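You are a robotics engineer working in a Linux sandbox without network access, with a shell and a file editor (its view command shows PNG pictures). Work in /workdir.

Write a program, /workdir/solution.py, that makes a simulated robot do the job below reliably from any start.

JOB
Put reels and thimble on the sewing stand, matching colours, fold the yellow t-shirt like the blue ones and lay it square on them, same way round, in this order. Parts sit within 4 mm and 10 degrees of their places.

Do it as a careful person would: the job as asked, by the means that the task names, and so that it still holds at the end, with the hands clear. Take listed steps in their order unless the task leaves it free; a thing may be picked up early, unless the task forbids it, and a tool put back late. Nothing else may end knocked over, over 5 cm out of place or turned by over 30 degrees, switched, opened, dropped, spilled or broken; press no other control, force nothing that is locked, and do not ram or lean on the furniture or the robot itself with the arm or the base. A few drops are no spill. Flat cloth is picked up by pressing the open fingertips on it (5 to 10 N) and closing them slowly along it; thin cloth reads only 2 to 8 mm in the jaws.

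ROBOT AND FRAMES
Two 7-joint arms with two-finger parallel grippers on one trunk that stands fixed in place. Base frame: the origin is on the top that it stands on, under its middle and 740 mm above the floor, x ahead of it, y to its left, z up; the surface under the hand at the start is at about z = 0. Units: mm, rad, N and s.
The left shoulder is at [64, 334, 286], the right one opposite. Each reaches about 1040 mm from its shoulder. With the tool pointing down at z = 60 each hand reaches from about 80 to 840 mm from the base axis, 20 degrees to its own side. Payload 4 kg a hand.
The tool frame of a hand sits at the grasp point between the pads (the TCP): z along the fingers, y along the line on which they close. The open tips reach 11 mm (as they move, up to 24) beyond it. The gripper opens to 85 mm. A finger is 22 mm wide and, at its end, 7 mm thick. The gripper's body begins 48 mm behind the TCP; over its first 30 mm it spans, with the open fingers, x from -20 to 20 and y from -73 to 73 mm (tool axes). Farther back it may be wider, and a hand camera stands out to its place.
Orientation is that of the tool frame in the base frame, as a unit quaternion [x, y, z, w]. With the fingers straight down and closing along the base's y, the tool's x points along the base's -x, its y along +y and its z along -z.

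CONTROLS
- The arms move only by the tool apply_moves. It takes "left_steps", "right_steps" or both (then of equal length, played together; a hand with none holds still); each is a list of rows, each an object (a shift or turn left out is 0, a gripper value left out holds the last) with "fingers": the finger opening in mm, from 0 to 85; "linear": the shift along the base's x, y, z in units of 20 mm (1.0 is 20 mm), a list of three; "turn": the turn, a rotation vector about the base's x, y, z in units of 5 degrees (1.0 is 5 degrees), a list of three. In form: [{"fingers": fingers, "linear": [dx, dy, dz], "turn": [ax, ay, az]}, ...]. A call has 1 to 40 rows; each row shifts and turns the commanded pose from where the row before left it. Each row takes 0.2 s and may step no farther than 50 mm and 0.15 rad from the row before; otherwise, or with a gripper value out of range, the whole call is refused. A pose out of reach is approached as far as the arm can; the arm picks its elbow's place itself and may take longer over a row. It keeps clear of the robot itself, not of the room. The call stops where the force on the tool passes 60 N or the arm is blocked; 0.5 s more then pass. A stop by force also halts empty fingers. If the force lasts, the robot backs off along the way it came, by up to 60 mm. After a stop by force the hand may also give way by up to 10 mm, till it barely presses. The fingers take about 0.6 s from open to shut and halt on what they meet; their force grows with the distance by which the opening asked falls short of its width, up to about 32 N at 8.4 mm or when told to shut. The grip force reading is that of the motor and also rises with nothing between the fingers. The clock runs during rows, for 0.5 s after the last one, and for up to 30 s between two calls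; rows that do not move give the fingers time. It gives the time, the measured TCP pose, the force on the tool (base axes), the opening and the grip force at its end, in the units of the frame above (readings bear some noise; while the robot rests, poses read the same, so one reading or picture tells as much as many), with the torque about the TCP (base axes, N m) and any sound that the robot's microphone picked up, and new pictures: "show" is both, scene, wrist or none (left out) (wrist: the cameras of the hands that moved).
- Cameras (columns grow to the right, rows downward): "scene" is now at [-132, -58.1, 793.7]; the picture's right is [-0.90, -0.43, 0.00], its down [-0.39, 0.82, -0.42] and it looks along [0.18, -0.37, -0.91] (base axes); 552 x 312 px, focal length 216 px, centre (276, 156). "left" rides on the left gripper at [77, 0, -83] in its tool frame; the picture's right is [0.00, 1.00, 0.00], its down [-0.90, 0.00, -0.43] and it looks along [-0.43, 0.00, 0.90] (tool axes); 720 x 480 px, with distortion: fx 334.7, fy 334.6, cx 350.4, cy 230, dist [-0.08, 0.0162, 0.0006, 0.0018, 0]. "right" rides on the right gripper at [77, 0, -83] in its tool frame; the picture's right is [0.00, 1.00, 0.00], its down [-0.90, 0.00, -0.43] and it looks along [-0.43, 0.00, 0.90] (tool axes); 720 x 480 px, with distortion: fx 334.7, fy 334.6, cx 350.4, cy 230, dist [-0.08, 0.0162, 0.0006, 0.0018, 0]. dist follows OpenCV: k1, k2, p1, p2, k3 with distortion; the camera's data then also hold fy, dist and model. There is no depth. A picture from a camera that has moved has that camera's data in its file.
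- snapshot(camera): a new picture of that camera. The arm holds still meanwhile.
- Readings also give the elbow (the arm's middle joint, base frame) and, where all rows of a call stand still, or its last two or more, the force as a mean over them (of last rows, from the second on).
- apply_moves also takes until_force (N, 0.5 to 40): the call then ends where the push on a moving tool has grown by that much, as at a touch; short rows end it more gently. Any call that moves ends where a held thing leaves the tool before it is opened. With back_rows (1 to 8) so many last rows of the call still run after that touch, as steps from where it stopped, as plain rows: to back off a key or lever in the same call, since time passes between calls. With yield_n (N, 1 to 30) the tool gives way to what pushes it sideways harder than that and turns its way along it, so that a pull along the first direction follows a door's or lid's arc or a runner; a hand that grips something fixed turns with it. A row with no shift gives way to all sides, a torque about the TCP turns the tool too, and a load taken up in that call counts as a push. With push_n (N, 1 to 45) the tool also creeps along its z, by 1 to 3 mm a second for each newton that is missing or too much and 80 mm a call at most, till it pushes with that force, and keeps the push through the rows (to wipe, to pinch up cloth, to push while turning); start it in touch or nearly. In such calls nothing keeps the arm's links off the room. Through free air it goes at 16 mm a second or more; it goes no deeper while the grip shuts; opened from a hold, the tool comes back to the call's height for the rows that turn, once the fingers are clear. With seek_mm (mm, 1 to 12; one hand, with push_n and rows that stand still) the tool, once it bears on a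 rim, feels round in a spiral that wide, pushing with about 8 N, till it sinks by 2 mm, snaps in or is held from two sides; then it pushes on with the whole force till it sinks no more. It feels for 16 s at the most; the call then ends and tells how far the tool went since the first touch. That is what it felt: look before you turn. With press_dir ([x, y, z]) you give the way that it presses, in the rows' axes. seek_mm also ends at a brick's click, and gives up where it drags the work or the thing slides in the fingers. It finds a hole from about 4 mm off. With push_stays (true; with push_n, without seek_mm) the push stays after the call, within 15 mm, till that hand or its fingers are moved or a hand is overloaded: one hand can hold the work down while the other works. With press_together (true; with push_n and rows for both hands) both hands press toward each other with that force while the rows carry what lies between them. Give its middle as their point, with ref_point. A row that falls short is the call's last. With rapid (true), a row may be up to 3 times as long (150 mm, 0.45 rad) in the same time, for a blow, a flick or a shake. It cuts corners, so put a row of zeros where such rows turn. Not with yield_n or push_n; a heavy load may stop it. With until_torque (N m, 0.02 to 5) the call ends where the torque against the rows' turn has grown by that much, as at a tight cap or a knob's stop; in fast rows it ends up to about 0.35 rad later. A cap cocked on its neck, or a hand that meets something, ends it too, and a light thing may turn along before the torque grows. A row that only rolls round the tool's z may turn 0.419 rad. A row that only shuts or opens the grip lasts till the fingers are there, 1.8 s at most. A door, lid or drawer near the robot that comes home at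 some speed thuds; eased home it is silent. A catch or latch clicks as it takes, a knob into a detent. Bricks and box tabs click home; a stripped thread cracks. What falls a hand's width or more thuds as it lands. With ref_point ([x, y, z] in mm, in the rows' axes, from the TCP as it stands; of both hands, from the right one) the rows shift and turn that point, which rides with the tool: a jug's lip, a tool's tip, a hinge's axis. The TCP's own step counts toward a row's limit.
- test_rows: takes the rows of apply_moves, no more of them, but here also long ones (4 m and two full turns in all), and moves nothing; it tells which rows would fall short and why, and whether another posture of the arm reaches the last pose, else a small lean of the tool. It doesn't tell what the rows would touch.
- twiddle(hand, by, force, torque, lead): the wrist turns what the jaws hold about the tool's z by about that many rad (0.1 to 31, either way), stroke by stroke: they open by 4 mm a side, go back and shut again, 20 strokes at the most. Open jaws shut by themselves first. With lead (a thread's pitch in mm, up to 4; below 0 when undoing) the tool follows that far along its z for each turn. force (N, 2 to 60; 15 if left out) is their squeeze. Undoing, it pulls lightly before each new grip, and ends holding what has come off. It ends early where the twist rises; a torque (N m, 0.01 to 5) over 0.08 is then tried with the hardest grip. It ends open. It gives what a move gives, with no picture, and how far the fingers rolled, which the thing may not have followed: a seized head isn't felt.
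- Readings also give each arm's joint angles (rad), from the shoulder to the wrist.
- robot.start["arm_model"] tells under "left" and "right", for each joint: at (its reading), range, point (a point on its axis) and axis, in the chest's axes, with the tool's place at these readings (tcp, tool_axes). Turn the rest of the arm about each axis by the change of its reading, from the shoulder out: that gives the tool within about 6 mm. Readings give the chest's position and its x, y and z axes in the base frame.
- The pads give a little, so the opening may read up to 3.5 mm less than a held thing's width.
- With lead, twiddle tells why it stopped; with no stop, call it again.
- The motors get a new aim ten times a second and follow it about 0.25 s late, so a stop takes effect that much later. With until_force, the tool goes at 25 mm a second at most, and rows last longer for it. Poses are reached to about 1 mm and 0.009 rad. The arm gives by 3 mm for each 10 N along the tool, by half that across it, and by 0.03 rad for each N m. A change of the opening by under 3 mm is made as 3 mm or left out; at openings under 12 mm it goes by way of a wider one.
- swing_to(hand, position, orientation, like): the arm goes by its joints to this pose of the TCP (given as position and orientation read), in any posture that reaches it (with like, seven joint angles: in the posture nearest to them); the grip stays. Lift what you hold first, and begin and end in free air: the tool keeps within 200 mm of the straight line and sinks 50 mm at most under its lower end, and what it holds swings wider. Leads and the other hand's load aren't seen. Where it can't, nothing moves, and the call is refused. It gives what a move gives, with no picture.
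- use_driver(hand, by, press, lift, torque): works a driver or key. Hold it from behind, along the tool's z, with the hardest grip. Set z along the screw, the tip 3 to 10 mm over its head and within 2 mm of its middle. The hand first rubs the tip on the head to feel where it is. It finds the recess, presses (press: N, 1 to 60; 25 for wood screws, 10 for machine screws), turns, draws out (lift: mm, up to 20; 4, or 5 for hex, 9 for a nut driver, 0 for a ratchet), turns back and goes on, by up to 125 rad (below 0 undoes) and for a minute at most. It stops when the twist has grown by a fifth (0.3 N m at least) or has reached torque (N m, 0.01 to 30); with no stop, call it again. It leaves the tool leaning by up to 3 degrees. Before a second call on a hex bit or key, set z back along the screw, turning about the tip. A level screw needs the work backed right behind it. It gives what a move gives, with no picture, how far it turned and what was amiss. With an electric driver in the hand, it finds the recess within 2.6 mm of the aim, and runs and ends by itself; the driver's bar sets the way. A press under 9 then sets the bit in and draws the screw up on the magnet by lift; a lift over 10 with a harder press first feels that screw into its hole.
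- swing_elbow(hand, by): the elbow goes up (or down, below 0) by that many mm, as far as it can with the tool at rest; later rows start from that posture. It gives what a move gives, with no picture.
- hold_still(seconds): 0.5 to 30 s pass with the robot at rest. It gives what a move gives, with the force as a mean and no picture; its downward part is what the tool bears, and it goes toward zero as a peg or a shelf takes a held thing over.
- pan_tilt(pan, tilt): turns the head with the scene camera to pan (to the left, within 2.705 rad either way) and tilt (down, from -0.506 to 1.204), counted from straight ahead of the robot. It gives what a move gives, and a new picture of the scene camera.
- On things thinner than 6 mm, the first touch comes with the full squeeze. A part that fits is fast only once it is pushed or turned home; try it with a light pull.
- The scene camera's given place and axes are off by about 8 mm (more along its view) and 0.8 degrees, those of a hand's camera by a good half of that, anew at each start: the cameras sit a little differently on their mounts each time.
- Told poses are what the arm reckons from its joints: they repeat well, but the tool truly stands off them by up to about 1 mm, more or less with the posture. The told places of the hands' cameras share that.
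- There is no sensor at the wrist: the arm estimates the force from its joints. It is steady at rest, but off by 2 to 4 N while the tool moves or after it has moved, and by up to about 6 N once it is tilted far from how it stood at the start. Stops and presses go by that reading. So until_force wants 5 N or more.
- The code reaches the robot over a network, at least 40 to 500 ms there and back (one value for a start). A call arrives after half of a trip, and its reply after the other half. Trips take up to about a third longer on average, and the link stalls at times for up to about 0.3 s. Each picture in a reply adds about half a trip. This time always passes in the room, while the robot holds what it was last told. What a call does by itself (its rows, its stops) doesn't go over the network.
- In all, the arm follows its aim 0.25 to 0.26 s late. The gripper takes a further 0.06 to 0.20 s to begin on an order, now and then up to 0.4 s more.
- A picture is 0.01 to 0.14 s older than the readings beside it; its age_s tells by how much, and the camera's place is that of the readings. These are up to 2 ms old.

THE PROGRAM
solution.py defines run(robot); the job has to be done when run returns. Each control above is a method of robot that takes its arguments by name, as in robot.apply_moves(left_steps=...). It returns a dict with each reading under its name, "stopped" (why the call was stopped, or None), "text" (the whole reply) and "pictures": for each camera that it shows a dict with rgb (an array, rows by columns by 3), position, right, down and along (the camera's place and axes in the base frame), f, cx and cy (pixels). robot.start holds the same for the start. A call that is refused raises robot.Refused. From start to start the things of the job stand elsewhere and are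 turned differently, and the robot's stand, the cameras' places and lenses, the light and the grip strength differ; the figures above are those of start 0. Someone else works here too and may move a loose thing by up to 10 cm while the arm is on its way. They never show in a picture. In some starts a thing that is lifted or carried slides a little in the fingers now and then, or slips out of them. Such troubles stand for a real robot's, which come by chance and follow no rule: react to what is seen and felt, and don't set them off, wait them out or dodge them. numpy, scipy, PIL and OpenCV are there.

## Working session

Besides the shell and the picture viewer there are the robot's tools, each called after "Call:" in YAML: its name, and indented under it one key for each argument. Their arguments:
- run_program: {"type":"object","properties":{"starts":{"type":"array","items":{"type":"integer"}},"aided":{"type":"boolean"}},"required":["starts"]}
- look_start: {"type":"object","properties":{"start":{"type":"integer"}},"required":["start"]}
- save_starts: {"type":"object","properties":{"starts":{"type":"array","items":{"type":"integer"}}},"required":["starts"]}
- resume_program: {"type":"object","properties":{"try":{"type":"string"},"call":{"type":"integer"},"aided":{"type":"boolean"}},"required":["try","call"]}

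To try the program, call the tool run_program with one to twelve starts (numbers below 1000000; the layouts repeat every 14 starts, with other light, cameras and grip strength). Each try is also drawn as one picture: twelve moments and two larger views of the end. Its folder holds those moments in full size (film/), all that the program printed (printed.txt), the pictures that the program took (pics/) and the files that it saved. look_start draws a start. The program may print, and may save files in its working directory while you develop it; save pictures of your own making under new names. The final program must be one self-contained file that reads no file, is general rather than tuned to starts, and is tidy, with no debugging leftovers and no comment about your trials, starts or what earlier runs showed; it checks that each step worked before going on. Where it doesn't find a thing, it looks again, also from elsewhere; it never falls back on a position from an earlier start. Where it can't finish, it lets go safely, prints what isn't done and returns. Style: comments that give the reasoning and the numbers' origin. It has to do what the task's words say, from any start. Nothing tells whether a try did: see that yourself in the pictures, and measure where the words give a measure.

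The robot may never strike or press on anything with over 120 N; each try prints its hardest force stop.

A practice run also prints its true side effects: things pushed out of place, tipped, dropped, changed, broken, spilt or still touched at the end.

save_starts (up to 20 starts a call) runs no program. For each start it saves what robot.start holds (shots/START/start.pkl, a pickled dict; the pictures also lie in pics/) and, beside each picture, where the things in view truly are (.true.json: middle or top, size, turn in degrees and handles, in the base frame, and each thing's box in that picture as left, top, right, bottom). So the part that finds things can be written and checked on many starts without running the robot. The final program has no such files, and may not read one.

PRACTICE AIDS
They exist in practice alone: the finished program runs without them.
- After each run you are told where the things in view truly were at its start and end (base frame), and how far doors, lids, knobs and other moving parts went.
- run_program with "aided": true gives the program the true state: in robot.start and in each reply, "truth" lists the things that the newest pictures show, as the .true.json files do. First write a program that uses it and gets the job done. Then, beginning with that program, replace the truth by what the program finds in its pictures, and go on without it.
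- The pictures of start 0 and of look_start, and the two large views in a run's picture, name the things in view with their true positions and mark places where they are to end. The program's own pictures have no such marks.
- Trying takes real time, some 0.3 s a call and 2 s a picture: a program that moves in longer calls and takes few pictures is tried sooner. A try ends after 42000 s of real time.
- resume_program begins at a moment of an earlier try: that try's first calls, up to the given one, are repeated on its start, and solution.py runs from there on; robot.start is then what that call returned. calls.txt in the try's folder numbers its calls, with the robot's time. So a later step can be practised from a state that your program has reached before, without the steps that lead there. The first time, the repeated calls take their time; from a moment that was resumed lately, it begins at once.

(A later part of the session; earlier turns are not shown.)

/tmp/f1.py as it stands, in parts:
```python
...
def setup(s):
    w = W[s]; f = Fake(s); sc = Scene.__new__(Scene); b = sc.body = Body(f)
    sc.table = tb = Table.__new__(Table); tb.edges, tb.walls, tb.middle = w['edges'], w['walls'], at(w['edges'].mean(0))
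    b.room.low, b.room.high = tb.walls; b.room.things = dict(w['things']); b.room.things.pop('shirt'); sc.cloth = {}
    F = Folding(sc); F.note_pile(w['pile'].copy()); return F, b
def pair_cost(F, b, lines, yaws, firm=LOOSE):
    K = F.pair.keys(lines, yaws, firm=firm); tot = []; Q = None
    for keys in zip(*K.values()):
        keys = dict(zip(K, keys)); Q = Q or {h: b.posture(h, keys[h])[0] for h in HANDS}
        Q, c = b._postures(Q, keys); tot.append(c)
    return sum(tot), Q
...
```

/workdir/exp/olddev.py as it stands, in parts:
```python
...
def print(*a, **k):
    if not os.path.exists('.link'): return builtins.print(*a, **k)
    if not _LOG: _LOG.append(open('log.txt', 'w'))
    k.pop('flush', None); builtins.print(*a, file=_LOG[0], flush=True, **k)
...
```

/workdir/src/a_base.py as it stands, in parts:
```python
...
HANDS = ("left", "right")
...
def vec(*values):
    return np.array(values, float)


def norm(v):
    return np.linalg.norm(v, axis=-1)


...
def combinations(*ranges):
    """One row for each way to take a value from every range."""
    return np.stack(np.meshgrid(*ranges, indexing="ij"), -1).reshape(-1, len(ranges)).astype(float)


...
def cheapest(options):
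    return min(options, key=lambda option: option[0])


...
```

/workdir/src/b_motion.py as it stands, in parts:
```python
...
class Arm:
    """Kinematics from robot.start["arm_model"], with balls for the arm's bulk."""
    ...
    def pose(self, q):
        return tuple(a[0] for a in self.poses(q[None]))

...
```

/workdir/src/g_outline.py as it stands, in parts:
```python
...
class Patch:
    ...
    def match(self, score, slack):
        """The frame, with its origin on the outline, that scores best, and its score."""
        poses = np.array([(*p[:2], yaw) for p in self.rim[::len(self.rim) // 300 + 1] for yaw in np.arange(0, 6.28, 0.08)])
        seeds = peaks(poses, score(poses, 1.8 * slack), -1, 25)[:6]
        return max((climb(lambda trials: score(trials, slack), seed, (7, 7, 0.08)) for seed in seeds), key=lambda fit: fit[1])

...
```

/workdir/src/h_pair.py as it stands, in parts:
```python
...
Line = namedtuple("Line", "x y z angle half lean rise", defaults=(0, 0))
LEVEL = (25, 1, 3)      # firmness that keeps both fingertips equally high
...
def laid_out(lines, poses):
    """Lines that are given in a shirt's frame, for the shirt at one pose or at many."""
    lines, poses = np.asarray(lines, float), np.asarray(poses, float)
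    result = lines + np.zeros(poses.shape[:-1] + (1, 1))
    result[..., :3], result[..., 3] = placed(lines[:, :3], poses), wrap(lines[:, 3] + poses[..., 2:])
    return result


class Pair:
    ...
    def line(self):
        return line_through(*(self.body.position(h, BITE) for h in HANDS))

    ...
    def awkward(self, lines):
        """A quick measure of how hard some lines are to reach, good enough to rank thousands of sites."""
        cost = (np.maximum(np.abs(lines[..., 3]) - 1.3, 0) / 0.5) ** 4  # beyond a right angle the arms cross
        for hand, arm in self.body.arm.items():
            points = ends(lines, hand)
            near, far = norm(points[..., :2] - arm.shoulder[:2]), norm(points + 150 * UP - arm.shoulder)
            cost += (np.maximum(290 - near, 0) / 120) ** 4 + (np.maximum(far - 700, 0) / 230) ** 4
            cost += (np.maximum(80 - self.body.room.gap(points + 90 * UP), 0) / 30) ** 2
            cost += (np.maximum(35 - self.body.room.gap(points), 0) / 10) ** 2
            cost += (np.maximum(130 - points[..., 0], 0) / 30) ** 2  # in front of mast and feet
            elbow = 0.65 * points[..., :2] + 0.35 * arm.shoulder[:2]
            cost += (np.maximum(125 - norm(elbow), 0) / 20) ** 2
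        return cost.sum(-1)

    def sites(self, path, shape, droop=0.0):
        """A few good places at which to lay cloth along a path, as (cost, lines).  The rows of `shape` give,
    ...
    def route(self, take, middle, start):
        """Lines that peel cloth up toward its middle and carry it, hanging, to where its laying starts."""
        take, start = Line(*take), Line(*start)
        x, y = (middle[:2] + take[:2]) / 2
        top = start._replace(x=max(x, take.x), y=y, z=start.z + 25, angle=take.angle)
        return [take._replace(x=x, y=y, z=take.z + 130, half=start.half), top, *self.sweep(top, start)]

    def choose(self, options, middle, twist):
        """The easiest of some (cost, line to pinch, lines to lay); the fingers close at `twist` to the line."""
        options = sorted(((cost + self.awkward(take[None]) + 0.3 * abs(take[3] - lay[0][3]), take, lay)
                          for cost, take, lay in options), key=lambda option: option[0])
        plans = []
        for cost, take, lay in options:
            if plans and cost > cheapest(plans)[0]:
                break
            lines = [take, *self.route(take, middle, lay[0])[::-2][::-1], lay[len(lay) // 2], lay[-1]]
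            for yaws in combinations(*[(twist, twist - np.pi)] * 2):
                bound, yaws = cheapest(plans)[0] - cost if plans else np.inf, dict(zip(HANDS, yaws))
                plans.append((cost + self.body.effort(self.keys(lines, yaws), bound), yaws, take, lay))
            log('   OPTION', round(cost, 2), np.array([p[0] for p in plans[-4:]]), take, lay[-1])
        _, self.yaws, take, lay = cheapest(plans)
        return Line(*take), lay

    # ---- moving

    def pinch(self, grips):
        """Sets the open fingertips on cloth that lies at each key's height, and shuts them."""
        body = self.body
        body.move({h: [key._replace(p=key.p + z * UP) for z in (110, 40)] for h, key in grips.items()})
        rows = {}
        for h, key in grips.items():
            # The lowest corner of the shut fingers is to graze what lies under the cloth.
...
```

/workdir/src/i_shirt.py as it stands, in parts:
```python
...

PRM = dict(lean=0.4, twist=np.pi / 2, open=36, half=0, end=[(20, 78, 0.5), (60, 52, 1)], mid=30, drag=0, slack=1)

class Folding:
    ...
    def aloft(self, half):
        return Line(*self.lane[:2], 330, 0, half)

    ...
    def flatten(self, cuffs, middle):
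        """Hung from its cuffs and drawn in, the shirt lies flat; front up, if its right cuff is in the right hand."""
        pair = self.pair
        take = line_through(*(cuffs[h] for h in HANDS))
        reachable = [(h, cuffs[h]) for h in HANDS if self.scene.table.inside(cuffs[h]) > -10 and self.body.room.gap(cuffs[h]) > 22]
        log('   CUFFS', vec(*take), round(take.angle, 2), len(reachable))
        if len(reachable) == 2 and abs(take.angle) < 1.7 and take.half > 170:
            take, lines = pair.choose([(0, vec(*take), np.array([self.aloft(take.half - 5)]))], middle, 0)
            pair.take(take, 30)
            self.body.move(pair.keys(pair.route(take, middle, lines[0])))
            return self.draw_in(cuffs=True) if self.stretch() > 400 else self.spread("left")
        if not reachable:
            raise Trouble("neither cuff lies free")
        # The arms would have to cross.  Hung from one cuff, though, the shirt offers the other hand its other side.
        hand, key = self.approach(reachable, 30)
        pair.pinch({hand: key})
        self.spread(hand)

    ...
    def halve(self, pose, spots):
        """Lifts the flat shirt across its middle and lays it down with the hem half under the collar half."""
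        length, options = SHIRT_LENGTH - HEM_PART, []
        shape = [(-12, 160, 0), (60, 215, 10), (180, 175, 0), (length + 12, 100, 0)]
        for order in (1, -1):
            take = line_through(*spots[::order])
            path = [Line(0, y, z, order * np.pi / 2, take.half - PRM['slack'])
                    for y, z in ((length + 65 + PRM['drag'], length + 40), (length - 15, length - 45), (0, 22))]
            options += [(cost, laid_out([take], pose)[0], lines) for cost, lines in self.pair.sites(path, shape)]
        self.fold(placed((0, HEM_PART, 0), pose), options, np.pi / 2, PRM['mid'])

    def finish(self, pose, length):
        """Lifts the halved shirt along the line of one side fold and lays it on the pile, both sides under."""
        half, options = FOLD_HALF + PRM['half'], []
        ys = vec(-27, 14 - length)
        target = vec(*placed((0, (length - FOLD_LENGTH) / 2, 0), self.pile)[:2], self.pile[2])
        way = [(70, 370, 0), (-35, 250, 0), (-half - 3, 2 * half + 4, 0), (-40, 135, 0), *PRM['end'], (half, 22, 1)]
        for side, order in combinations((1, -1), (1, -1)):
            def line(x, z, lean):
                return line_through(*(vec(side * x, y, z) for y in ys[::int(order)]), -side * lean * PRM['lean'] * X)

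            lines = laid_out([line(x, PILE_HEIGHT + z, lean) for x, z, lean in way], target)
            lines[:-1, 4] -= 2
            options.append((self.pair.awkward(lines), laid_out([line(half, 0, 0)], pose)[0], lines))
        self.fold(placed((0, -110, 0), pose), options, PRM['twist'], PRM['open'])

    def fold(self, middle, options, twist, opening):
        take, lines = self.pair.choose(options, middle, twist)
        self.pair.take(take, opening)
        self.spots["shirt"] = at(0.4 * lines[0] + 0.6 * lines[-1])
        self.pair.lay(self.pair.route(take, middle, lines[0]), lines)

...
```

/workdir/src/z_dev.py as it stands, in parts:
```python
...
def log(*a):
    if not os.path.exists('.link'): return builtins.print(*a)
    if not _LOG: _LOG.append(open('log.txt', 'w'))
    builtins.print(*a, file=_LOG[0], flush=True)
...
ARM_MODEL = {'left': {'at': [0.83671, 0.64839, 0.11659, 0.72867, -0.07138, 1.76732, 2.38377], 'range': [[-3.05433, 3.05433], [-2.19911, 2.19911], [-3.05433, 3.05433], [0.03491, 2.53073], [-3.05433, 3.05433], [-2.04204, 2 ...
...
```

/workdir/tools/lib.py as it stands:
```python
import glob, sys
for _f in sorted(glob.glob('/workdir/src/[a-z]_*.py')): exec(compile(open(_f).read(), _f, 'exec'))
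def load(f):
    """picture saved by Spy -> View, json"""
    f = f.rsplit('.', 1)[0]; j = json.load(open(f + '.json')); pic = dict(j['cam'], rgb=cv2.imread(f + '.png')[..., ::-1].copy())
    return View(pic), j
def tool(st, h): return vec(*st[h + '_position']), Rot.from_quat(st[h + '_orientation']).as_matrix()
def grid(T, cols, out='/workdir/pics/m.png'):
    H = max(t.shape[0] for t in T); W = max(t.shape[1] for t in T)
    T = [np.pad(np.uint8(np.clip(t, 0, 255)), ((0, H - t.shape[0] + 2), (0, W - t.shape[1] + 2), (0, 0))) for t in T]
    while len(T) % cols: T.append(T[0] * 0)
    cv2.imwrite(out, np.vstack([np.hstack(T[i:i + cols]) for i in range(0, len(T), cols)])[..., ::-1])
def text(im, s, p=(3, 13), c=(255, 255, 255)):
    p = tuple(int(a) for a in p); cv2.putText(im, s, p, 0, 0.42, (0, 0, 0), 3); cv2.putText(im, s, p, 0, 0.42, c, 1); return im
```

```bash
cd /workdir; cat > /tmp/f2.py <<'EOF'
exec(open('/tmp/f1.py').read().split("if __name__")[0])
F, b = setup(1); b.room.things = {}; b.room.low, b.room.high = vec(-2000, -2000), vec(2000, 2000)
print('finish take');
for x in (250, 320, 400):
  for a in (-1.57, -1.1, 1.1, 1.57):
    print(x, a, end=': ')
    for y in range(-600, 301, 100):
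        lines = [Line(x, y, 0, a, 84)]
        r = [min(pair_cost(F, b, lines, dict(zip(HANDS, yy)), LEVEL)[0] for yy in combinations(*[(tw, tw - np.pi)] * 2)) for tw in (np.pi / 2, 0)]
        print(f'{y}:{min(r[0],99):.1f}/{min(r[1],99):.1f}', end=' ')
    print()
print('halve start')
for x in (100, 140, 180):
  for a in (-0.5, 0, 0.5):
    print(x, a, end=': ')
    for y in range(-600, 301, 100):
        lines = [Line(x, y, 235, a, 144)]
        r = [min(pair_cost(F, b, lines, dict(zip(HANDS, yy)))[0] for yy in combinations(*[(tw, tw - np.pi)] * 2)) for tw in (np.pi / 2,)]
        print(f'{y}:{min(r[0],99):.1f}({min(F.pair.awkward(np.array(lines)),99):.1f})', end=' ')
    print()
EOF
time python3 /tmp/f2.py
```

```text
finish take
250 -1.57: -600:34.4/1.0 -500:40.7/0.3 -400:42.1/0.4 -300:3.0/2.0 -200:0.4/0.2 -100:0.1/0.3 0:0.1/0.0 100:0.0/0.0 200:0.2/0.1 300:0.6/0.6 
250 -1.1: -600:22.9/0.5 -500:7.4/0.2 -400:1.3/0.1 -300:0.7/0.4 -200:0.3/0.5 -100:0.1/0.1 0:0.0/0.4 100:0.0/0.0 200:0.0/0.0 300:1.3/0.7 
250 1.1: -600:35.1/1.2 -500:44.8/0.1 -400:4.9/0.2 -300:0.7/0.7 -200:0.0/0.0 -100:0.1/0.0 0:0.2/0.4 100:0.8/0.1 200:12.8/1.3 300:17.4/0.4 
250 1.57: -600:72.7/0.6 -500:84.4/0.5 -400:3.2/4.7 -300:3.2/0.6 -200:0.0/0.1 -100:0.0/0.0 0:2.7/0.0 100:2.0/0.3 200:7.9/0.5 300:16.3/4.5 
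320 -1.57: -600:41.0/2.4 -500:29.4/0.5 -400:32.7/0.3 -300:4.9/0.6 -200:0.1/0.1 -100:0.0/0.0 0:0.0/0.0 100:0.0/0.0 200:0.0/0.0 300:0.0/0.3 
320 -1.1: -600:34.7/0.6 -500:15.5/0.2 -400:4.8/0.1 -300:0.4/0.2 -200:0.2/1.4 -100:0.4/0.7 0:0.0/0.0 100:0.0/0.1 200:0.0/0.0 300:0.0/0.0 
320 1.1: -600:16.8/1.1 -500:17.1/0.2 -400:0.0/0.1 -300:0.0/0.0 -200:0.0/0.0 -100:0.0/0.0 0:0.0/0.0 100:4.1/0.7 200:4.2/0.3 300:9.2/0.2 
320 1.57: -600:47.3/0.6 -500:47.0/0.2 -400:6.2/0.6 -300:0.0/0.1 -200:0.0/0.1 -100:0.0/0.0 0:0.0/0.1 100:0.8/0.0 200:4.6/0.5 300:9.0/3.1 
400 -1.57: -600:96.8/49.0 -500:35.5/0.8 -400:20.9/0.3 -300:9.6/0.2 -200:0.0/0.1 -100:0.0/0.0 0:0.0/0.0 100:0.0/0.0 200:0.0/0.0 300:0.0/0.0 
400 -1.1: -600:55.9/2.3 -500:25.5/0.3 -400:25.8/0.1 -300:0.7/0.1 -200:0.1/0.3 -100:0.0/0.0 0:0.0/0.1 100:0.0/0.0 200:0.0/0.0 300:0.0/0.0 
400 1.1: -600:5.2/2.0 -500:3.2/0.4 -400:0.0/0.0 -300:0.0/0.0 -200:0.0/0.0 -100:0.0/0.0 0:0.0/0.0 100:0.2/0.0 200:0.6/0.3 300:1.1/0.1 
400 1.57: -600:31.4/0.8 -500:28.4/0.2 -400:3.9/0.0 -300:0.0/0.0 -200:0.0/0.0 -100:0.0/0.1 0:0.0/0.1 100:0.1/0.0 200:1.3/0.1 300:9.5/0.2 
halve start
100 -0.5: -600:0.2(11.0) -500:0.2(11.2) -400:0.2(11.4) -300:0.5(18.4) -200:1.6(80.0) -100:0.6(17.1) 0:0.8(11.2) 100:3.0(27.5) 200:0.7(23.4) 300:0.4(30.5) 
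100 0: -600:1.0(2.0) -500:1.8(28.4) -400:0.3(6.9) -300:0.5(9.8) -200:1.1(52.6) -100:1.9(10.8) 0:0.7(3.0) 100:0.6(10.8) 200:1.1(52.6) 300:0.5(9.8) 
100 0.5: -600:5.9(11.0) -500:15.6(32.6) -400:4.3(30.0) -300:0.4(30.5) -200:1.3(23.4) -100:3.8(27.5) 0:1.0(11.2) 100:0.6(17.1) 200:1.6(80.0) 300:0.5(18.4) 
140 -0.5: -600:0.2(4.0) -500:0.1(3.9) -400:0.2(4.2) -300:0.5(12.2) -200:2.2(99.0) -100:0.5(10.7) 0:0.4(4.1) 100:0.5(6.3) 200:0.4(8.2) 300:0.3(13.0) 
140 0: -600:0.3(0.0) -500:0.5(3.2) -400:0.5(0.8) -300:0.4(2.9) -200:0.6(13.2) -100:0.5(4.6) 0:0.5(0.6) 100:0.5(4.6) 200:0.6(13.2) 300:0.4(2.9) 
140 0.5: -600:1.0(3.9) -500:1.7(33.2) -400:0.7(24.0) -300:0.3(13.0) -200:0.4(8.2) -100:0.5(6.3) 0:0.4(4.1) 100:0.5(10.7) 200:2.8(99.0) 300:0.5(12.2) 
180 -0.5: -600:0.2(0.5) -500:0.1(0.4) -400:0.2(0.7) -300:0.5(6.3) -200:0.7(39.2) -100:0.5(5.3) 0:0.3(0.6) 100:0.9(0.6) 200:0.3(1.1) 300:0.2(3.1) 
180 0: -600:0.2(0.0) -500:0.1(0.2) -400:0.2(0.0) -300:0.3(1.2) -200:0.6(4.2) -100:0.4(2.0) 0:0.5(0.2) 100:0.4(2.0) 200:0.6(4.2) 300:0.3(1.2) 
180 0.5: -600:1.0(0.5) -500:1.0(10.8) -400:0.5(6.7) -300:0.2(3.1) -200:0.3(1.1) -100:0.9(0.6) 0:0.3(0.6) 100:0.5(5.3) 200:0.7(39.2) 300:0.5(6.3) 
real	0m39.560s
user	0m39.662s
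sys	0m0.084s
```

```bash
cd /workdir
python3 - <<'EOF'
def sub(f, a, b):
    s = open(f).read(); assert s.count(a) == 1, (f, a, s.count(a)); open(f, 'w').write(s.replace(a, b))
f='src/h_pair.py'
sub(f, '''        cost = (np.maximum(np.abs(lines[..., 3]) - 1.3, 0) / 0.5) ** 4  # beyond a right angle the arms cross
''', '''        cost = (np.maximum(np.abs(lines[..., 1]) - 300, 0) / 130) ** 2  # far aside, the next stage is out of reach
''')
s = open(f).read(); i = s.index('    def choose('); j = s.index('    # ---- moving')
s = s[:i] + '''    def choose(self, options, middle):
        """The easiest of some (cost, line to pinch, lines to lay, angle between the line and the way the fingers close)."""
        best = (np.inf,)
        for cost, take, lay, twist in sorted(options, key=lambda option: option[0] + abs(option[1][3])):
            lines = [*self.route(take, middle, lay[0])[::-2][::-1], lay[len(lay) // 2], lay[-1]]; L = []
            for yaws in combinations(*[(twist, twist - np.pi)] * 2):
                yaws = dict(zip(HANDS, yaws))
                grips, keys = self.keys([take], yaws, firm=LEVEL), self.keys(lines, yaws)
                effort = self.body.effort({h: grips[h] + keys[h] for h in HANDS}, best[0] - cost)
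                best = cheapest([best, (cost + effort, yaws, take, lay)]); L.append(cost + effort)
            log('   OPTION', round(cost, 2), round(twist, 1), np.array(L), take[:5], lay[-1][:5])
        _, self.yaws, take, lay = best
        log('   CHOSEN', round(best[0], 1), vec(*self.yaws.values()))
        return Line(*take), lay

''' + s[j:]
open(f, 'w').write(s)
f='src/i_shirt.py'
sub(f, "pair.choose([(0, vec(*take), np.array([self.aloft(take.half - 5)]))], middle, 0)", "pair.choose([(0, vec(*take), np.array([self.aloft(take.half - 5)]), 0)], middle)")
sub(f, "((length + 65 + PRM['drag'], length + 40), (length - 15, length - 45), (0, 22))", "((length + 45 + PRM['drag'], length + 25), (length - 25, length - 40), (0, 22))")
sub(f, "options += [(cost, laid_out([take], pose)[0], lines) for cost, lines in self.pair.sites(path, shape)]", "options += [(cost, laid_out([take], pose)[0], lines, np.pi / 2) for cost, lines in self.pair.sites(path, shape)]")
sub(f, "options, np.pi / 2, PRM['mid'])", "options, PRM['mid'])")
sub(f, "            options.append((self.pair.awkward(lines), laid_out([line(half, 0, 0)], pose)[0], lines))\n", "            options += [(cost, laid_out([line(half, 0, 0)], pose)[0], lines, twist) for cost, twist in ((0, np.pi / 2), (PRM['along'], 0))]\n")
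sub(f, "options, PRM['twist'], PRM['open'])", "options, PRM['open'])")
sub(f, "    def fold(self, middle, options, twist, opening):\n        take, lines = self.pair.choose(options, middle, twist)", "    def fold(self, middle, options, opening):\n        take, lines = self.pair.choose(options, middle)")
sub(f, "twist=np.pi / 2, ", "along=4, ")
EOF
cat > /tmp/dry2.sh <<'EOF'
cd /workdir; a=("$@"); n=$(( (${#a[@]} + 1) / 2 ))
(LOG=1 python3 tools/dryc.py "${a[@]:0:n}" > /tmp/d1.txt 2>&1; cp pics/m.png /tmp/d1.png) & 
(sed 's#^grid(T, \(.*\))$#grid(T, 5, "/tmp/d2.png")#' tools/dryc.py > /tmp/dryc2.py; LOG=1 python3 /tmp/dryc2.py "${a[@]:n}" > /tmp/d2.txt 2>&1); wait
cat /tmp/d1.txt /tmp/d2.txt | python3 -c "
import sys,re
for l in sys.stdin:
    m = re.match(r'(\d+:\d)', l)
    if m: print('\n'+m.group(1), end=' ')
    if 'CHOSEN' in l: print('C'+l.split('CHOSEN')[1].strip(), end=' ')
    if 'SITE' in l: print('S'+l.split(']',1)[1].split('0.    0. ]')[0].replace('  ',' ').strip(), end=' ')
    m = re.match(r'\s+((grab|spread|flatten|out|halve|finish|TROUBLE)[^;]*);', l)
    if m: print('|', m.group(1), end=' ')
    if 'Error' in l: print(l)
"
EOF
time bash /tmp/dry2.sh 0:0 1:1 2:0 3:1 4:0 5:1 6:0 7:1 8:0 9:1 10:0 11:1 12:0 13:1
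```

```text
0:0 | grab 25 S1.5 [ 155.5 -302.5  25.   0.  240.   0.   0. ] | spread 51 C1.8 [0. 0.] S2.3 [ 155.5 -317.5  25.   0.  226.   0.   0. ] | flatten 75 C1.4 [-1.6 -1.6] | halve 94 C2.1 [ 1.6 -1.6] | finish 133  SHORT right row 2 6mm 0.01rad q=[0.96, 1.27, 0.12, 0.2, 0.02, 2.04, -1.24] 
1:1 | grab 26 S2.1 [ 151.5 -276.5  25.   0.  240.   0.   0. ] | spread 49 C0.1 [0. 0.] S1.8 [ 136.5 -306.5  25.   0.  226.   0.   0. ] | flatten 73 C2.6 [-1.6  1.6] | halve 92 C2.0 [ 1.6 -1.6] | finish 122 
2:0 | grab 25 S1.6 [ 218.5 -306.5  25.   0.3 240.   0.   0. ] | spread 51 C0.2 [0. 0.] S2.0 [ 188.5 -276.5  25.   0.2 226.   0.   0. ] | flatten 75 C0.9 [-1.6 -1.6] | halve 93 C3.1 [ 1.6 -1.6] | finish 124 
3:1 | grab 29 S4.4 [ 233.5 -366.5  68.   0.3 240.   0.   0. ] | spread 53 C0.2 [0. 0.] S3.3 [ 248.5 -351.5  25.   0.3 226.   0.   0. ] | flatten 78  ROOM -14 l3@63,47,597  ROOM -19 l3@68,28,580  ROOM -12 l3@64,50,600  ROOM -3 l3@79,41,591  ROOM -3 l3@79,41,591 | out 86 C1.0 [-1.6 -1.6] | halve 102 C1.7 [ 1.6 -1.6] | finish 141 
4:0 | grab 30 S5.6 [ 271.5 -374.5  68.   0.5 240.   0.   0. ] | spread 53  ROOM -18 l3@55,50,600  ROOM -18 l3@55,50,600  ROOM -10 l3@53,63,611 C0.0 [0. 0.] S4.4 [ 286.5 -359.5  25.   0.5 226.   0.   0. ] | flatten 75  ROOM -17 l3@70,27,578  ROOM -17 l3@70,27,578  ROOM -14 l3@67,40,591 | out 82 C1.4 [-1.6 -1.6] | halve 99 C1.5 [ 1.6 -1.6] | finish 138 
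5:1 | grab 28 S7.7 [162.5 216.5 105.  -0.2 240. | spread 52 C2.4 [0. 0.] S9.7 [ 192.5 -113.5  25.   0.3 226.   0.   0. ] | flatten 76 | out 82 C7.9 [1.6 1.6] | halve 103 C10.5 [1.6 1.6] | finish 144  ARMS -6 1/7 
6:0 | grab 26 S1.5 [ 174.5 -306.5  25.   0.  240.   0.   0. ] | spread 49 C11.1 [0. 0.] S1.7 [ 144.5 -321.5  25.   0.  226.   0.   0. ] | flatten 74  ROOM -8 r15@247,-595,110 C1.1 [-1.6  1.6] | halve 92 C4.2 [ 1.6 -1.6] | finish 144  JUMP 0.8 
7:1 | grab 30 S5.6 [150.5 291.5 68.  0. 240. | spread 54 C0.8 [0. 0.] S12.0 [240.5 -53.5 25.  0.2 226. | flatten 79 C0.6 [-1.6  1.6] | halve 98 C5.0 [0. 0.] | finish 137  ROOM -9 r3@58,-60,608  ROOM -9 r3@58,-60,608  ROOM -1 r3@56,-72,618 
8:0 | grab 25 S2.2 [ 128.5 -321.5  25.   0.  240.   0.   0. ] | spread 49 C1.0 [0. 0.] S2.9 [ 128.5 -306.5  25.   0.  226.   0.   0. ] | flatten 74 | out 82 C3.1 [-1.6 -1.6] | halve 101 C4.2 [ 1.6 -1.6] | finish 144  ARMS -2 6/3 
9:1 | grab 30 S2.0 [ 226.5 -344.5  25.   0.2 240.   0.   0. ] | spread 55  ARMS -9 13/3 C0.1 [0. 0.] S2.8 [ 226.5 -344.5  25.   0.2 226.   0.   0. ] | flatten 79 | out 87 C1.6 [-1.6 -1.6] | halve 105 C2.0 [ 1.6 -1.6] | finish 146 
10:0 | grab 34 S7.3 [170.5 276.5 105.  -0.2 240. | spread 60 S7.2 [170.5 276.5 105.  -0.2 226. | flatten 95 | out 102 C6.2 [1.6 1.6] | halve 122 C13.5 [-1.6 -1.6] | finish 173  ROOM -5 l6@65,43,483  ROOM -4 r3@88,10,532 
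11:1 | grab 29 S4.7 [ 147.5 -302.5  68.   0.  240.   0.   0. ] | spread 56 S4.7 [ 147.5 -302.5  68.   0.  226.   0.   0. ] | flatten 93 | out 100 C7.0 [1.6 1.6] | halve 144  ARMS -21 4/6  ARMS -84 4/6  ARMS -31 3/4  SHORT left row 11 6mm 0.02rad q=[0.83, 1.42, -2.02, 0.87, -1.42, -1.35, 3.05] ARMS -12 3/4  ARMS -39 3/6  ARMS -36 3/6  ROOM -11 l3@79,21,571  ROOM -11 l3@79,21,571  ROOM -9 l3@76,33,584 C6.9 [0. 0.] | finish 180  ROOM -6 l3@81,30,580  ROOM -6 l3@83,24,574  ROOM -1 l3@85,34,584 
12:0 | grab 25 S2.1 [ 219.5 -336.5  25.   0.3 240.   0.   0. ] | spread 50  ROOM -24 l3@43,53,602  ROOM -24 l3@43,53,602  ROOM -13 l3@39,69,616 C0.1 [0. 0.] S2.4 [ 219.5 -321.5  25.   0.3 226.   0.   0. ] | flatten 72  ROOM -1 l4@71,37,583  ROOM -27 l3@40,52,601  ROOM -27 l3@40,52,601  ROOM -15 l3@36,68,615 C0.9 [-1.6 -1.6] | halve 93  ROOM -3 l4@68,37,582 C3.6 [ 1.6 -1.6] | finish 144  JUMP 0.7 
13:1 | grab 29 S2.1 [ 219.5 -351.5  25.   0.2 240.   0.   0. ] | spread 53 C0.1 [0. 0.] S2.7 [ 219.5 -336.5  25.   0.2 226.   0.   0. ] | flatten 77 | out 85 C1.3 [-1.6 -1.6] | halve 103 C1.9 [ 1.6 -1.6] | finish 159  ARMS -71 5/5  ARMS -11 15/2  ARMS -19 9/3  ARMS -20 9/3  ARMS -10 5/4  ARMS -61 5/3  ARMS -56 5/3  ARMS -36 5/3  ARMS -21 5/3 
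real	1m27.705s
user	2m40.801s
sys	0m4.422s
```

```bash
cd /workdir; awk '/^11:1/,/cpu/' /tmp/d2.txt | sed -n '/out 100/,/halve 144/p' | cut -c1-230; awk '/^13:1/,/cpu/' /tmp/d2.txt | sed -n '/halve 103/,$p' | cut -c1-230
cat > /tmp/g1.py <<'EOF'
exec(open('/workdir/tools/lib.py').read()); import re
A = {h: Arm(h, ARM_MODEL[h], vec(0, 0, 285.7)) for h in HANDS}; out = []
for f in glob.glob('/workdir/runs/01[0-8]_*/log.txt'):
    for l in open(f):
        for h, p, q in re.findall(r'([lr]):(\[[^\]]*\]) w\S+ F\S+ q(\[[^\]]*\])', l):
            h = 'left' if h == 'l' else 'right'; b = A[h].pose(vec(*eval(q)))[2]
            g = (norm(b[:, :2]) - 35 - A[h].radius); out.append((g.min(), g.argmin(), f.split('/')[-2], l[:30], h, p, q, 'block' in l))
for o in sorted(out)[:14]: print(o)
EOF
python3 /tmp/g1.py
```

```text
  out 100;   OPTION 2.3 1.6 [ 7.  56.5  7.4  7.1] [ 278.5 -302.5    0.    -3.1  145. ] [ 147.5 -332.5   22.     0.   144. ]
   OPTION 7.61 1.6 [7.6 7.6 7.6 7.6] [ 278.5 -302.5    0.     0.   145. ] [ 357.5 -362.5   22.     0.   144. ]
   OPTION 4.66 1.6 [7.4 7.  7.1 7. ] [ 278.5 -302.5    0.    -3.1  145. ] [ 147.5 -272.5   22.     0.2  144. ]
   OPTION 5.09 1.6 [7.1 7.3 7.3 7.4] [ 278.5 -302.5    0.    -3.1  145. ] [ 147.5 -392.5   22.     0.2  144. ]
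   OPTION 9.83 1.6 [9.8 9.8 9.8 9.8] [ 278.5 -302.5    0.     0.   145. ] [ 357.5 -422.5   22.    -0.2  144. ]
   OPTION 7.64 1.6 [7.6 7.6 7.6 7.6] [ 278.5 -302.5    0.    -3.1  145. ] [ 147.5 -332.5   22.     0.3  144. ]
   OPTION 13.56 1.6 [13.6 13.6 13.6 13.6] [ 278.5 -302.5    0.     0.   145. ] [ 357.5 -287.5   22.     0.   144. ]
   OPTION 17.07 1.6 [17.1 17.1 17.1 17.1] [ 278.5 -302.5    0.     0.   145. ] [ 357.5 -557.5   22.     0.   144. ]
   CHOSEN 7.0 [1.6 1.6]
swing take 0 101 [489,197,379] [0.6,0.3,0.5,1.2,-0.2,1.6,0.2] [556,-302,131] [0.0,0.9,0.0,1.1,-0.0,1.5,-0.0] 
apply take 16 105 [579,-193,292] [0.8,1.0,0.2,0.4,-0.2,1.5,0.8] [201,-172,176] [1.0,0.2,0.2,2.2,-0.1,1.1,-2.3] 
apply take 16 109 [285,-439,208] [0.8,1.1,-0.5,1.0,-0.7,0.8,1.2] [276,-148,216] [1.2,0.1,0.2,2.1,0.3,1.0,-2.6]  ARMS -21 4/6
swing pinch 0 111 [285,-439,208] [1.0,1.0,-0.0,1.0,-1.2,0.9,1.4] [276,-148,216] [1.2,0.1,0.2,2.1,0.3,1.0,-2.6] 
apply pinch 20 115 [276,-435,51] [1.1,1.1,-0.3,1.3,-1.1,-0.1,1.6] [276,-147,53] [1.2,0.8,0.1,2.0,0.4,0.9,-2.5]  ARMS -84 4/6
apply pinch 12 118 [276,-435,34] [1.0,1.1,-0.4,1.3,-1.1,-0.1,1.6] [276,-147,35] [1.2,0.8,0.1,2.0,0.4,0.9,-2.5]  ARMS -31 3/4
swing lay 0 120 [276,-435,34] [1.2,1.1,0.0,1.3,-2.0,0.2,2.3] [276,-147,35] [1.2,0.8,0.1,2.0,0.4,0.9,-2.5] 
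apply lay 12 124 [284,-432,245] [0.8,1.4,-2.0,0.9,-1.4,-1.4,3.1] [271,-151,248] [1.6,0.2,0.3,2.1,0.5,1.2,-2.8]  SHORT left row 11 6mm 0.02rad q=[0.83, 1.42, -2.02, 0.87, -1.42, -1.35, 3.05] ARMS -12 3/4
swing lay 0 126 [284,-432,245] [1.1,0.9,-0.0,0.9,-0.5,0.9,0.7] [271,-151,248] [1.6,0.2,0.3,2.1,0.5,1.2,-2.8] 
apply lay 12 129 [395,-406,265] [1.3,0.8,0.3,1.1,-0.5,0.6,0.2] [223,-186,268] [1.5,0.2,0.2,2.0,0.4,1.5,-2.2]  ARMS -39 3/6
apply lay 12 132 [504,-352,263] [1.1,0.9,0.4,0.7,-0.6,1.0,-0.3] [241,-256,267] [1.2,-0.0,0.4,2.1,0.3,1.4,-1.2]  ARMS -36 3/6
swing lay 0 133 [504,-352,263] [0.9,0.9,-0.0,0.7,-0.2,1.0,-0.5] [241,-256,267] [1.2,-0.0,0.4,2.1,0.3,1.4,-1.2] 
apply lay 11 136 [518,-266,259] [1.0,1.0,0.2,0.4,-0.2,1.5,-1.2] [259,-368,260] [0.4,0.3,0.7,1.9,-0.1,1.5,0.7] 
apply lay 11 139 [407,-184,250] [1.1,0.8,0.3,0.8,-0.3,1.6,-2.4] [403,-476,253] [0.0,0.2,0.6,1.8,-0.1,1.2,2.1] 
apply lay 13 142 [148,-188,38] [1.5,0.8,0.2,1.6,-0.3,0.8,-2.7] [150,-480,38] [-0.7,0.6,0.4,2.4,-0.4,0.5,3.1]  ROOM -11 l3@79,21,571
apply let_go 1 143 [148,-188,38] [1.5,0.8,0.2,1.6,-0.3,0.8,-2.7] [150,-480,38] [-0.7,0.6,0.4,2.4,-0.4,0.5,3.1]  ROOM -11 l3@79,21,571
apply let_go 3 144 [151,-187,118] [1.5,0.7,0.3,1.5,-0.3,1.0,-2.7] [158,-493,115] [-0.6,0.3,0.6,2.3,-0.2,0.8,2.9]  ROOM -9 l3@76,33,584
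  halve 144  ARMS -21 4/6  ARMS -84 4/6  ARMS -31 3/4  SHORT left row 11 6mm 0.02rad q=[0.83, 1.42, -2.02, 0.87, -1.42, -1.35, 3.05] ARMS -12 3/4  ARMS -39 3/6  ARMS -36 3/6  ROOM -11 l3@79,21,571  ROOM -11 l3@79,21,571  ROOM -9 l
  halve 103;apply overlook 11 106 [410,-199,380] [1.0,0.8,-0.1,0.4,0.1,1.8,-1.0] [410,-479,380] [-0.2,0.2,0.3,1.4,-0.1,1.6,0.5] 
apply make_way 13 110 [507,375,379] [-0.0,0.3,0.1,1.2,-0.0,1.6,0.0] [410,-479,380] [-0.2,0.2,0.3,1.4,-0.1,1.6,0.5] 
apply look_from 12 113 [507,375,379] [-0.0,0.3,0.1,1.2,-0.0,1.6,0.0] [284,39,345] [1.0,0.4,-0.3,1.3,0.3,1.6,-1.3] 
   OPTION 0 1.6 [ 7.  56.5  8.1  7.3] [ 315.5 -251.3    0.    -1.4   84. ] [351.9  79.4  64.   -1.8  84. ]
   OPTION 0 1.6 [54.5 24.3 39.5 34.1] [ 346.5 -426.6    0.    -1.4   84. ] [305.2 -92.4  64.   -1.8  84. ]
   OPTION 0 1.6 [12.3  1.9 13.2  3.8] [ 315.5 -251.3    0.     1.7   84. ] [351.9  79.4  64.    1.3  84. ]
   OPTION 0 1.6 [43.1 33.4 47.  33.9] [ 346.5 -426.6    0.     1.7   84. ] [305.2 -92.4  64.    1.3  84. ]
   OPTION 4 0 [4. 4. 4. 4.] [ 315.5 -251.3    0.    -1.4   84. ] [351.9  79.4  64.   -1.8  84. ]
   OPTION 4 0 [4. 4. 4. 4.] [ 346.5 -426.6    0.    -1.4   84. ] [305.2 -92.4  64.   -1.8  84. ]
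   OPTION 4 0 [4. 4. 4. 4.] [ 315.5 -251.3    0.     1.7   84. ] [351.9  79.4  64.    1.3  84. ]
   OPTION 4 0 [4. 4. 4. 4.] [ 346.5 -426.6    0.     1.7   84. ] [305.2 -92.4  64.    1.3  84. ]
   CHOSEN 1.9 [ 1.6 -1.6]
apply take 12 116 [408,285,346] [-0.1,0.3,-0.2,1.4,-0.0,1.7,1.3] [355,-53,319] [0.7,0.2,-0.2,1.5,0.2,1.4,-0.8] 
apply take 12 119 [307,190,313] [0.0,0.3,-0.6,1.6,0.1,1.6,2.3] [426,-146,294] [0.4,0.3,-0.1,1.6,0.0,1.3,-0.3] 
apply take 12 122 [169,-269,214] [0.8,0.6,-0.7,1.6,0.4,0.6,1.4] [463,-225,216] [0.2,0.4,-0.1,1.7,0.0,1.1,-0.1] 
swing pinch 0 123 [169,-269,214] [1.3,0.5,-0.0,1.6,-0.5,0.6,2.1] [463,-225,216] [0.2,0.4,-0.1,1.7,0.0,1.1,-0.1] 
apply pinch 7 125 [233,-265,56] [1.4,1.0,0.2,1.1,-0.2,1.1,1.8] [398,-236,56] [0.2,0.5,-0.1,2.1,0.1,0.5,-0.2] 
apply pinch 12 128 [233,-265,34] [1.4,1.0,0.2,1.1,-0.2,1.0,1.8] [398,-236,33] [0.2,0.6,-0.1,2.2,0.1,0.4,-0.2] 
apply lay 17 133 [245,-304,398] [1.2,0.8,0.1,0.4,-0.4,1.8,1.8] [395,-269,387] [0.9,0.3,-0.2,2.0,1.0,1.7,-1.0]  ARMS -71 5/5
apply lay 16 136 [248,-223,448] [1.2,0.6,0.2,0.6,-0.3,1.8,1.5] [399,-201,437] [1.0,0.3,-0.2,1.8,1.1,1.9,-1.2]  ARMS -11 15/2
apply lay 16 140 [255,-76,438] [1.3,0.4,0.3,0.9,-0.0,1.9,1.5] [408,-76,427] [1.1,0.6,-0.2,1.4,1.1,2.0,-1.5]  ARMS -19 9/3
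apply lay 16 144 [268,76,427] [1.2,0.3,0.2,1.2,0.1,2.0,1.7] [417,51,420] [1.3,0.8,0.3,0.7,0.8,2.0,-1.1]  ARMS -20 9/3
apply lay 18 148 [238,-32,291] [1.1,0.3,0.1,1.6,-0.1,1.3,2.3] [388,-62,284] [1.4,0.7,0.3,1.4,0.6,1.7,-1.8]  ARMS -10 5/4
apply lay 18 152 [242,-26,193] [1.1,0.5,0.1,1.6,-0.1,1.3,2.4] [397,-53,188] [1.1,0.9,0.2,1.1,0.3,1.8,-1.2]  ARMS -61 5/3
apply lay 18 157 [272,97,80] [1.1,0.6,0.2,2.0,-0.0,0.8,2.3] [428,68,75] [1.2,1.2,0.2,0.8,0.4,1.7,-1.3]  ARMS -56 5/3
apply let_go 1 157 [272,97,80] [1.1,0.6,0.2,2.0,-0.0,0.8,2.3] [428,68,75] [1.2,1.2,0.2,0.8,0.4,1.7,-1.3]  ARMS -36 5/3
apply let_go 3 159 [275,84,158] [1.1,0.4,0.2,1.9,0.0,1.1,2.2] [417,103,140] [1.2,1.2,0.2,0.6,0.4,1.9,-1.3]  ARMS -21 5/3
  finish 159  ARMS -71 5/5  ARMS -11 15/2  ARMS -19 9/3  ARMS -20 9/3  ARMS -10 5/4  ARMS -61 5/3  ARMS -56 5/3  ARMS -36 5/3  ARMS -21 5/3; cpu 10
(np.float64(-75.45906551996163), np.int64(3), '013_start38', '#31 let_go 4 t115 +1.8 r1 l:[-', 'left', '[-13,-69,140]', '[1.8,0.9,-0.1,1.2,0.1,1.7,-3.0]', False)
(np.float64(-70.05028319917875), np.int64(4), '012_start10', '#56 run 6 t141 +4.4 r6 l:[-40,', 'left', '[-40,-182,85]', '[1.7,0.7,-0.2,1.6,0.5,0.9,-1.8]', False)
(np.float64(-70.05028319917875), np.int64(4), '014_start10', '#20 insert 2 t52 +2.1 r2 l:[-4', 'left', '[-40,-180,87]', '[1.7,0.7,-0.2,1.6,0.4,0.9,-1.8]', False)
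(np.float64(-70.05028319917875), np.int64(4), '014_start10', '#21 insert 1 t53 +0.8 r1 l:[-3', 'left', '[-39,-181,87]', '[1.7,0.7,-0.2,1.6,0.4,0.9,-1.8]', False)
(np.float64(-68.11112551953951), np.int64(3), '013_start38', '#27 look_from 18 t108 +9.3 r7 ', 'left', '[-13,-70,79]', '[1.8,1.0,-0.1,1.2,0.1,1.6,-3.1]', False)
(np.float64(-68.11112551953951), np.int64(3), '013_start38', '#28 pick 1 t109 +1.5 r1 l:[-13', 'left', '[-13,-70,79]', '[1.8,1.0,-0.1,1.2,0.1,1.6,-3.1]', False)
(np.float64(-68.11112551953951), np.int64(3), '013_start38', '#29 pick 10 t111 +2.0 r1 l:[-1', 'left', '[-13,-69,61]', '[1.8,1.0,-0.1,1.2,0.1,1.6,-3.1]', False)
(np.float64(-68.11112551953951), np.int64(3), '013_start38', '#30 let_go 2 t113 +1.8 r1 l:[-', 'left', '[-13,-69,61]', '[1.8,1.0,-0.1,1.2,0.1,1.6,-3.1]', False)
(np.float64(-63.72534659971775), np.int64(4), '014_start10', '#18 seat 9 t50 +4.1 r5 l:[-43,', 'left', '[-43,-182,112]', '[1.7,0.7,-0.2,1.5,0.4,0.9,-1.8]', False)
(np.float64(-61.67463602589743), np.int64(4), '014_start10', '#24 let_go 4 t59 +2.1 r1 l:[-3', 'left', '[-39,-180,140]', '[1.7,0.7,-0.3,1.5,0.4,1.0,-1.7]', False)
(np.float64(-61.61181755367795), np.int64(4), '012_start10', '#59 run 4 t145 +1.4 r2 l:[-40,', 'left', '[-40,-182,166]', '[1.7,0.6,-0.3,1.5,0.4,1.1,-1.7]', False)
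(np.float64(-54.37045555656365), np.int64(3), '012_start10', '#57 run 14 t142 +1.7 r2 l:[-40', 'left', '[-40,-182,76]', '[1.7,0.8,-0.2,1.6,0.5,0.9,-1.8]', False)
(np.float64(-54.37045555656365), np.int64(3), '012_start10', '#58 run 1 t144 +1.2 r1 l:[-40,', 'left', '[-40,-182,76]', '[1.7,0.8,-0.2,1.6,0.5,0.9,-1.8]', False)
(np.float64(-54.37045555656365), np.int64(3), '014_start10', '#22 insert 12 t56 +2.9 r3 l:[-', 'left', '[-40,-181,44]', '[1.7,0.8,-0.2,1.6,0.5,0.8,-1.8]', False)
```

```bash
cd /workdir; python3 - <<'EOF'
exec(open('/workdir/tools/lib.py').read())
A = {h: Arm(h, ARM_MODEL[h], vec(0, 0, 285.7)) for h in HANDS}
for q in ([1.8,0.9,-0.1,1.2,0.1,1.7,-3.0],[1.7,0.7,-0.2,1.6,0.5,0.9,-1.8]): print(np.int_(A['left'].pose(vec(*q))[2][:9]).tolist())
EOF
ls runs/014_start10 runs/014_start10/film | head -60; grep -n "^#1[6-9]\|^#2[0-4]" runs/014_start10/log.txt | cut -c1-200
```

```text
[[41, 249, 350], [22, 169, 416], [4, 90, 482], [-14, 9, 548], [-44, -75, 495], [-74, -161, 443], [-104, -246, 390], [-88, -204, 331], [-75, -164, 276]]
[[51, 262, 366], [42, 195, 446], [34, 130, 528], [25, 62, 609], [-4, -9, 540], [-35, -83, 472], [-66, -156, 404], [-48, -163, 331], [-32, -168, 263]]
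runs/014_start10:
calls.txt
film.png
log.txt
printed.txt
solution.py
v001_scene_explore.json
v001_scene_explore.png
v002_scene_explore.json
v002_scene_explore.png
v003_scene_explore.json
v003_scene_explore.png
v004_right_survey.json
v004_right_survey.png
v005_left_survey.json
v005_left_survey.png
v006_right_survey.json
v006_right_survey.png
v007_left_survey.json
v007_left_survey.png
v008_right_look_from.json
v008_right_look_from.png
v009_right_look_from.json
v009_right_look_from.png
v010_left_look_from.json
v010_left_look_from.png
v011_left_insert.json
v011_left_insert.png
v012_left_look_from.json
v012_left_look_from.png
v013_left_insert.json
v013_left_insert.png
v014_right_look_from.json
v014_right_look_from.png
v015_right_insert.json
v015_right_insert.png
v016_left_look_from.json
v016_left_look_from.png
v017_left_insert.json
v017_left_insert.png
v018_left_look_from.json
v018_left_look_from.png
v019_left_insert.json
v019_left_insert.png
v020_right_look_from.json
v020_right_look_from.png
v021_right_look_from.json
v021_right_look_from.png
v022_right_look_from.json
v022_right_look_from.png
v023_right_look_from.json
v023_right_look_from.png
v024_right_look_from.json
v024_right_look_from.png
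v025_right_look_from.json
v025_right_look_from.png
v026_right_look_from.json
v026_right_look_from.png
v027_right_look_from.json
v027_right_look_from.png
26:#16 pick 1 t44 +1.7 r1 l:[324,-96,28] w25.9 F[0.8,0.6,0.8] q[1.0,0.7,-0.0,1.9,0.2,0.4,-0.5]  
27:#17 pick 3 t46 +2.0 r2 l:[324,-97,111] w25.9 F[1.9,1.2,-0.3] q[1.0,0.6,-0.1,1.8,0.2,0.6,-0.4]  
28:#18 seat 9 t50 +4.1 r5 l:[-43,-182,112] w25.9 F[0.7,-0.2,-0.3] q[1.7,0.7,-0.2,1.5,0.4,0.9,-1.8]  
29:#19 pic v011_left_insert
30:#20 insert 2 t52 +2.1 r2 l:[-40,-180,87] w25.9 F[0.9,1.2,-0.1] q[1.7,0.7,-0.2,1.6,0.4,0.9,-1.8]  
31:#21 insert 1 t53 +0.8 r1 l:[-39,-181,87] w25.9 F[1.1,0.7,0.1] q[1.7,0.7,-0.2,1.6,0.4,0.9,-1.8]  
32:#22 insert 12 t56 +2.9 r3 l:[-40,-181,44] w25.9 F[1.5,0.6,2.6] q[1.7,0.8,-0.2,1.6,0.5,0.8,-1.8]  
34:#23 let_go 2 t57 +1.4 r1 l:[-38,-180,42] w40.0 F[1.1,0.5,1.2] q[1.7,0.8,-0.2,1.6,0.5,0.8,-1.8]  
35:#24 let_go 4 t59 +2.1 r1 l:[-39,-180,140] w40.0 F[1.1,-0.4,-0.4] q[1.7,0.7,-0.3,1.5,0.4,1.0,-1.7]  ls: cannot access 'runs/014_start10/film': No such file or directory
```

View /workdir/runs/014_start10/film.png

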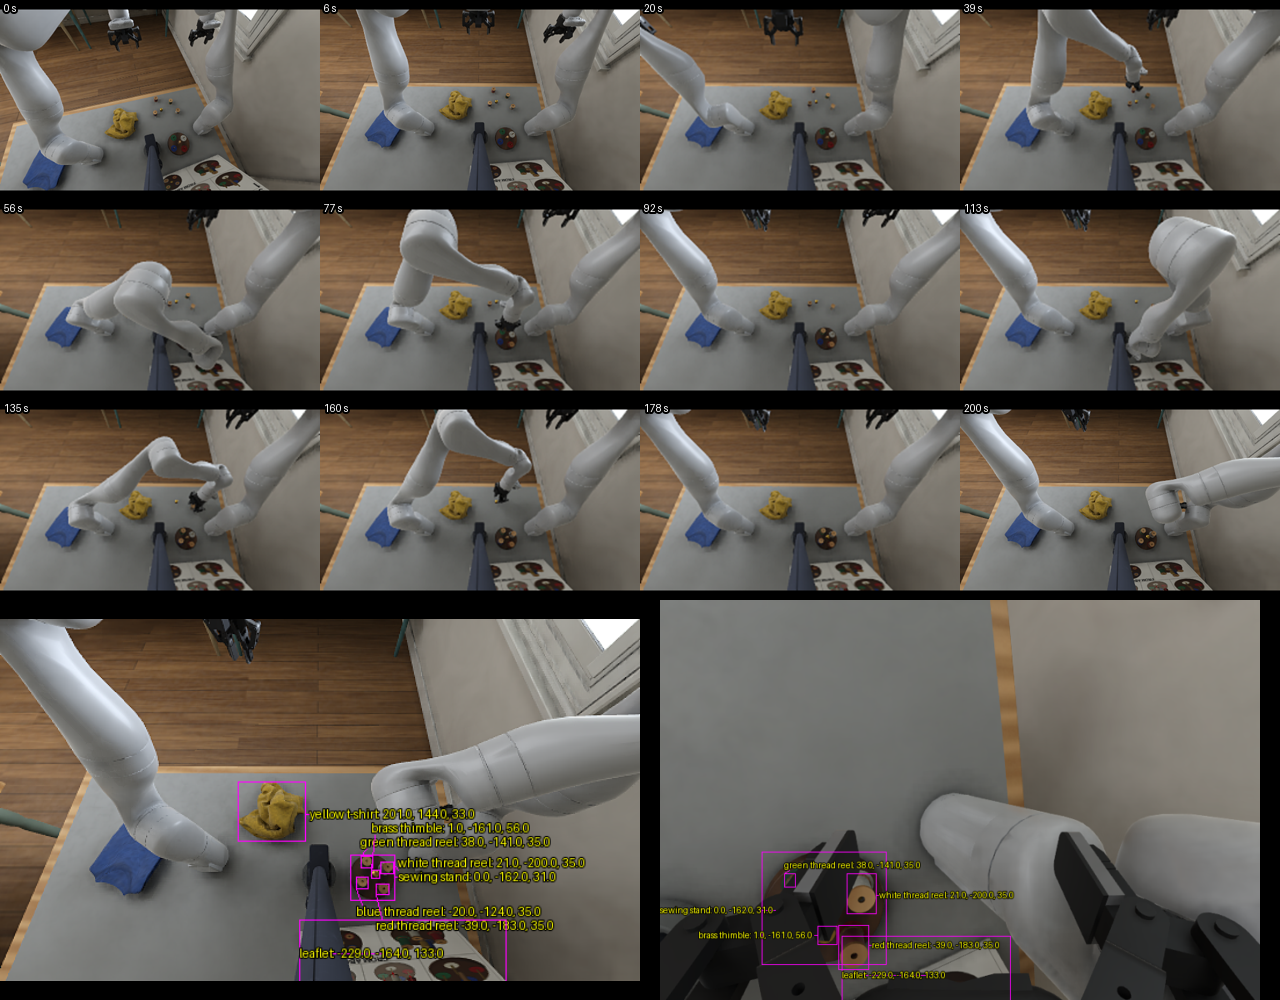

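```bash
cd /workdir; python3 -c "
import pickle
for s in range(14):
    d = pickle.load(open(f'shots/{s}/start.pkl','rb')); print(s, d['pictures']['scene']['position'], d['head pan, tilt'])
"; python3 -c "
import json,glob
for f in sorted(glob.glob('runs/014_start10/v00[123]*.json')): j=json.load(open(f)); print(j['cam']['position'], j['st'].get('head pan, tilt'))"
```

```text
0 [-132.   -58.1  793.7] [-1.122, 1.143]
1 [-94.5 -46.4 809.5] [-0.616, 0.927]
2 [-126.1  -58.   796. ] [-1.042, 1.108]
3 [-98.6 -41.2 802.2] [-0.592, 1.019]
4 [-106.7  -45.4  798.5] [-0.707, 1.072]
5 [-98.2  -3.4 791.8] [-0.054, 1.175]
6 [-97.4 -44.8 805.6] [-0.621, 0.977]
7 [-118.9   45.4  791.3] [0.834, 1.182]
8 [-105.7  -57.6  808.1] [-0.815, 0.944]
9 [-118.2  -63.8  804.8] [-0.991, 0.988]
10 [-92.6 -17.5 798.1] [-0.253, 1.077]
11 [-108.6  -43.1  795.9] [-0.698, 1.11]
12 [-98.6 -52.  809.6] [-0.703, 0.925]
13 [-109.5  -49.8  799.4] [-0.778, 1.061]
[-131.1, -56.8, 793.2] [-1.101, 1.152]
[-131.0, 56.8, 793.2] [1.098, 1.152]
[-96.2, 0.0, 793.2] [0.0, 1.152]
```

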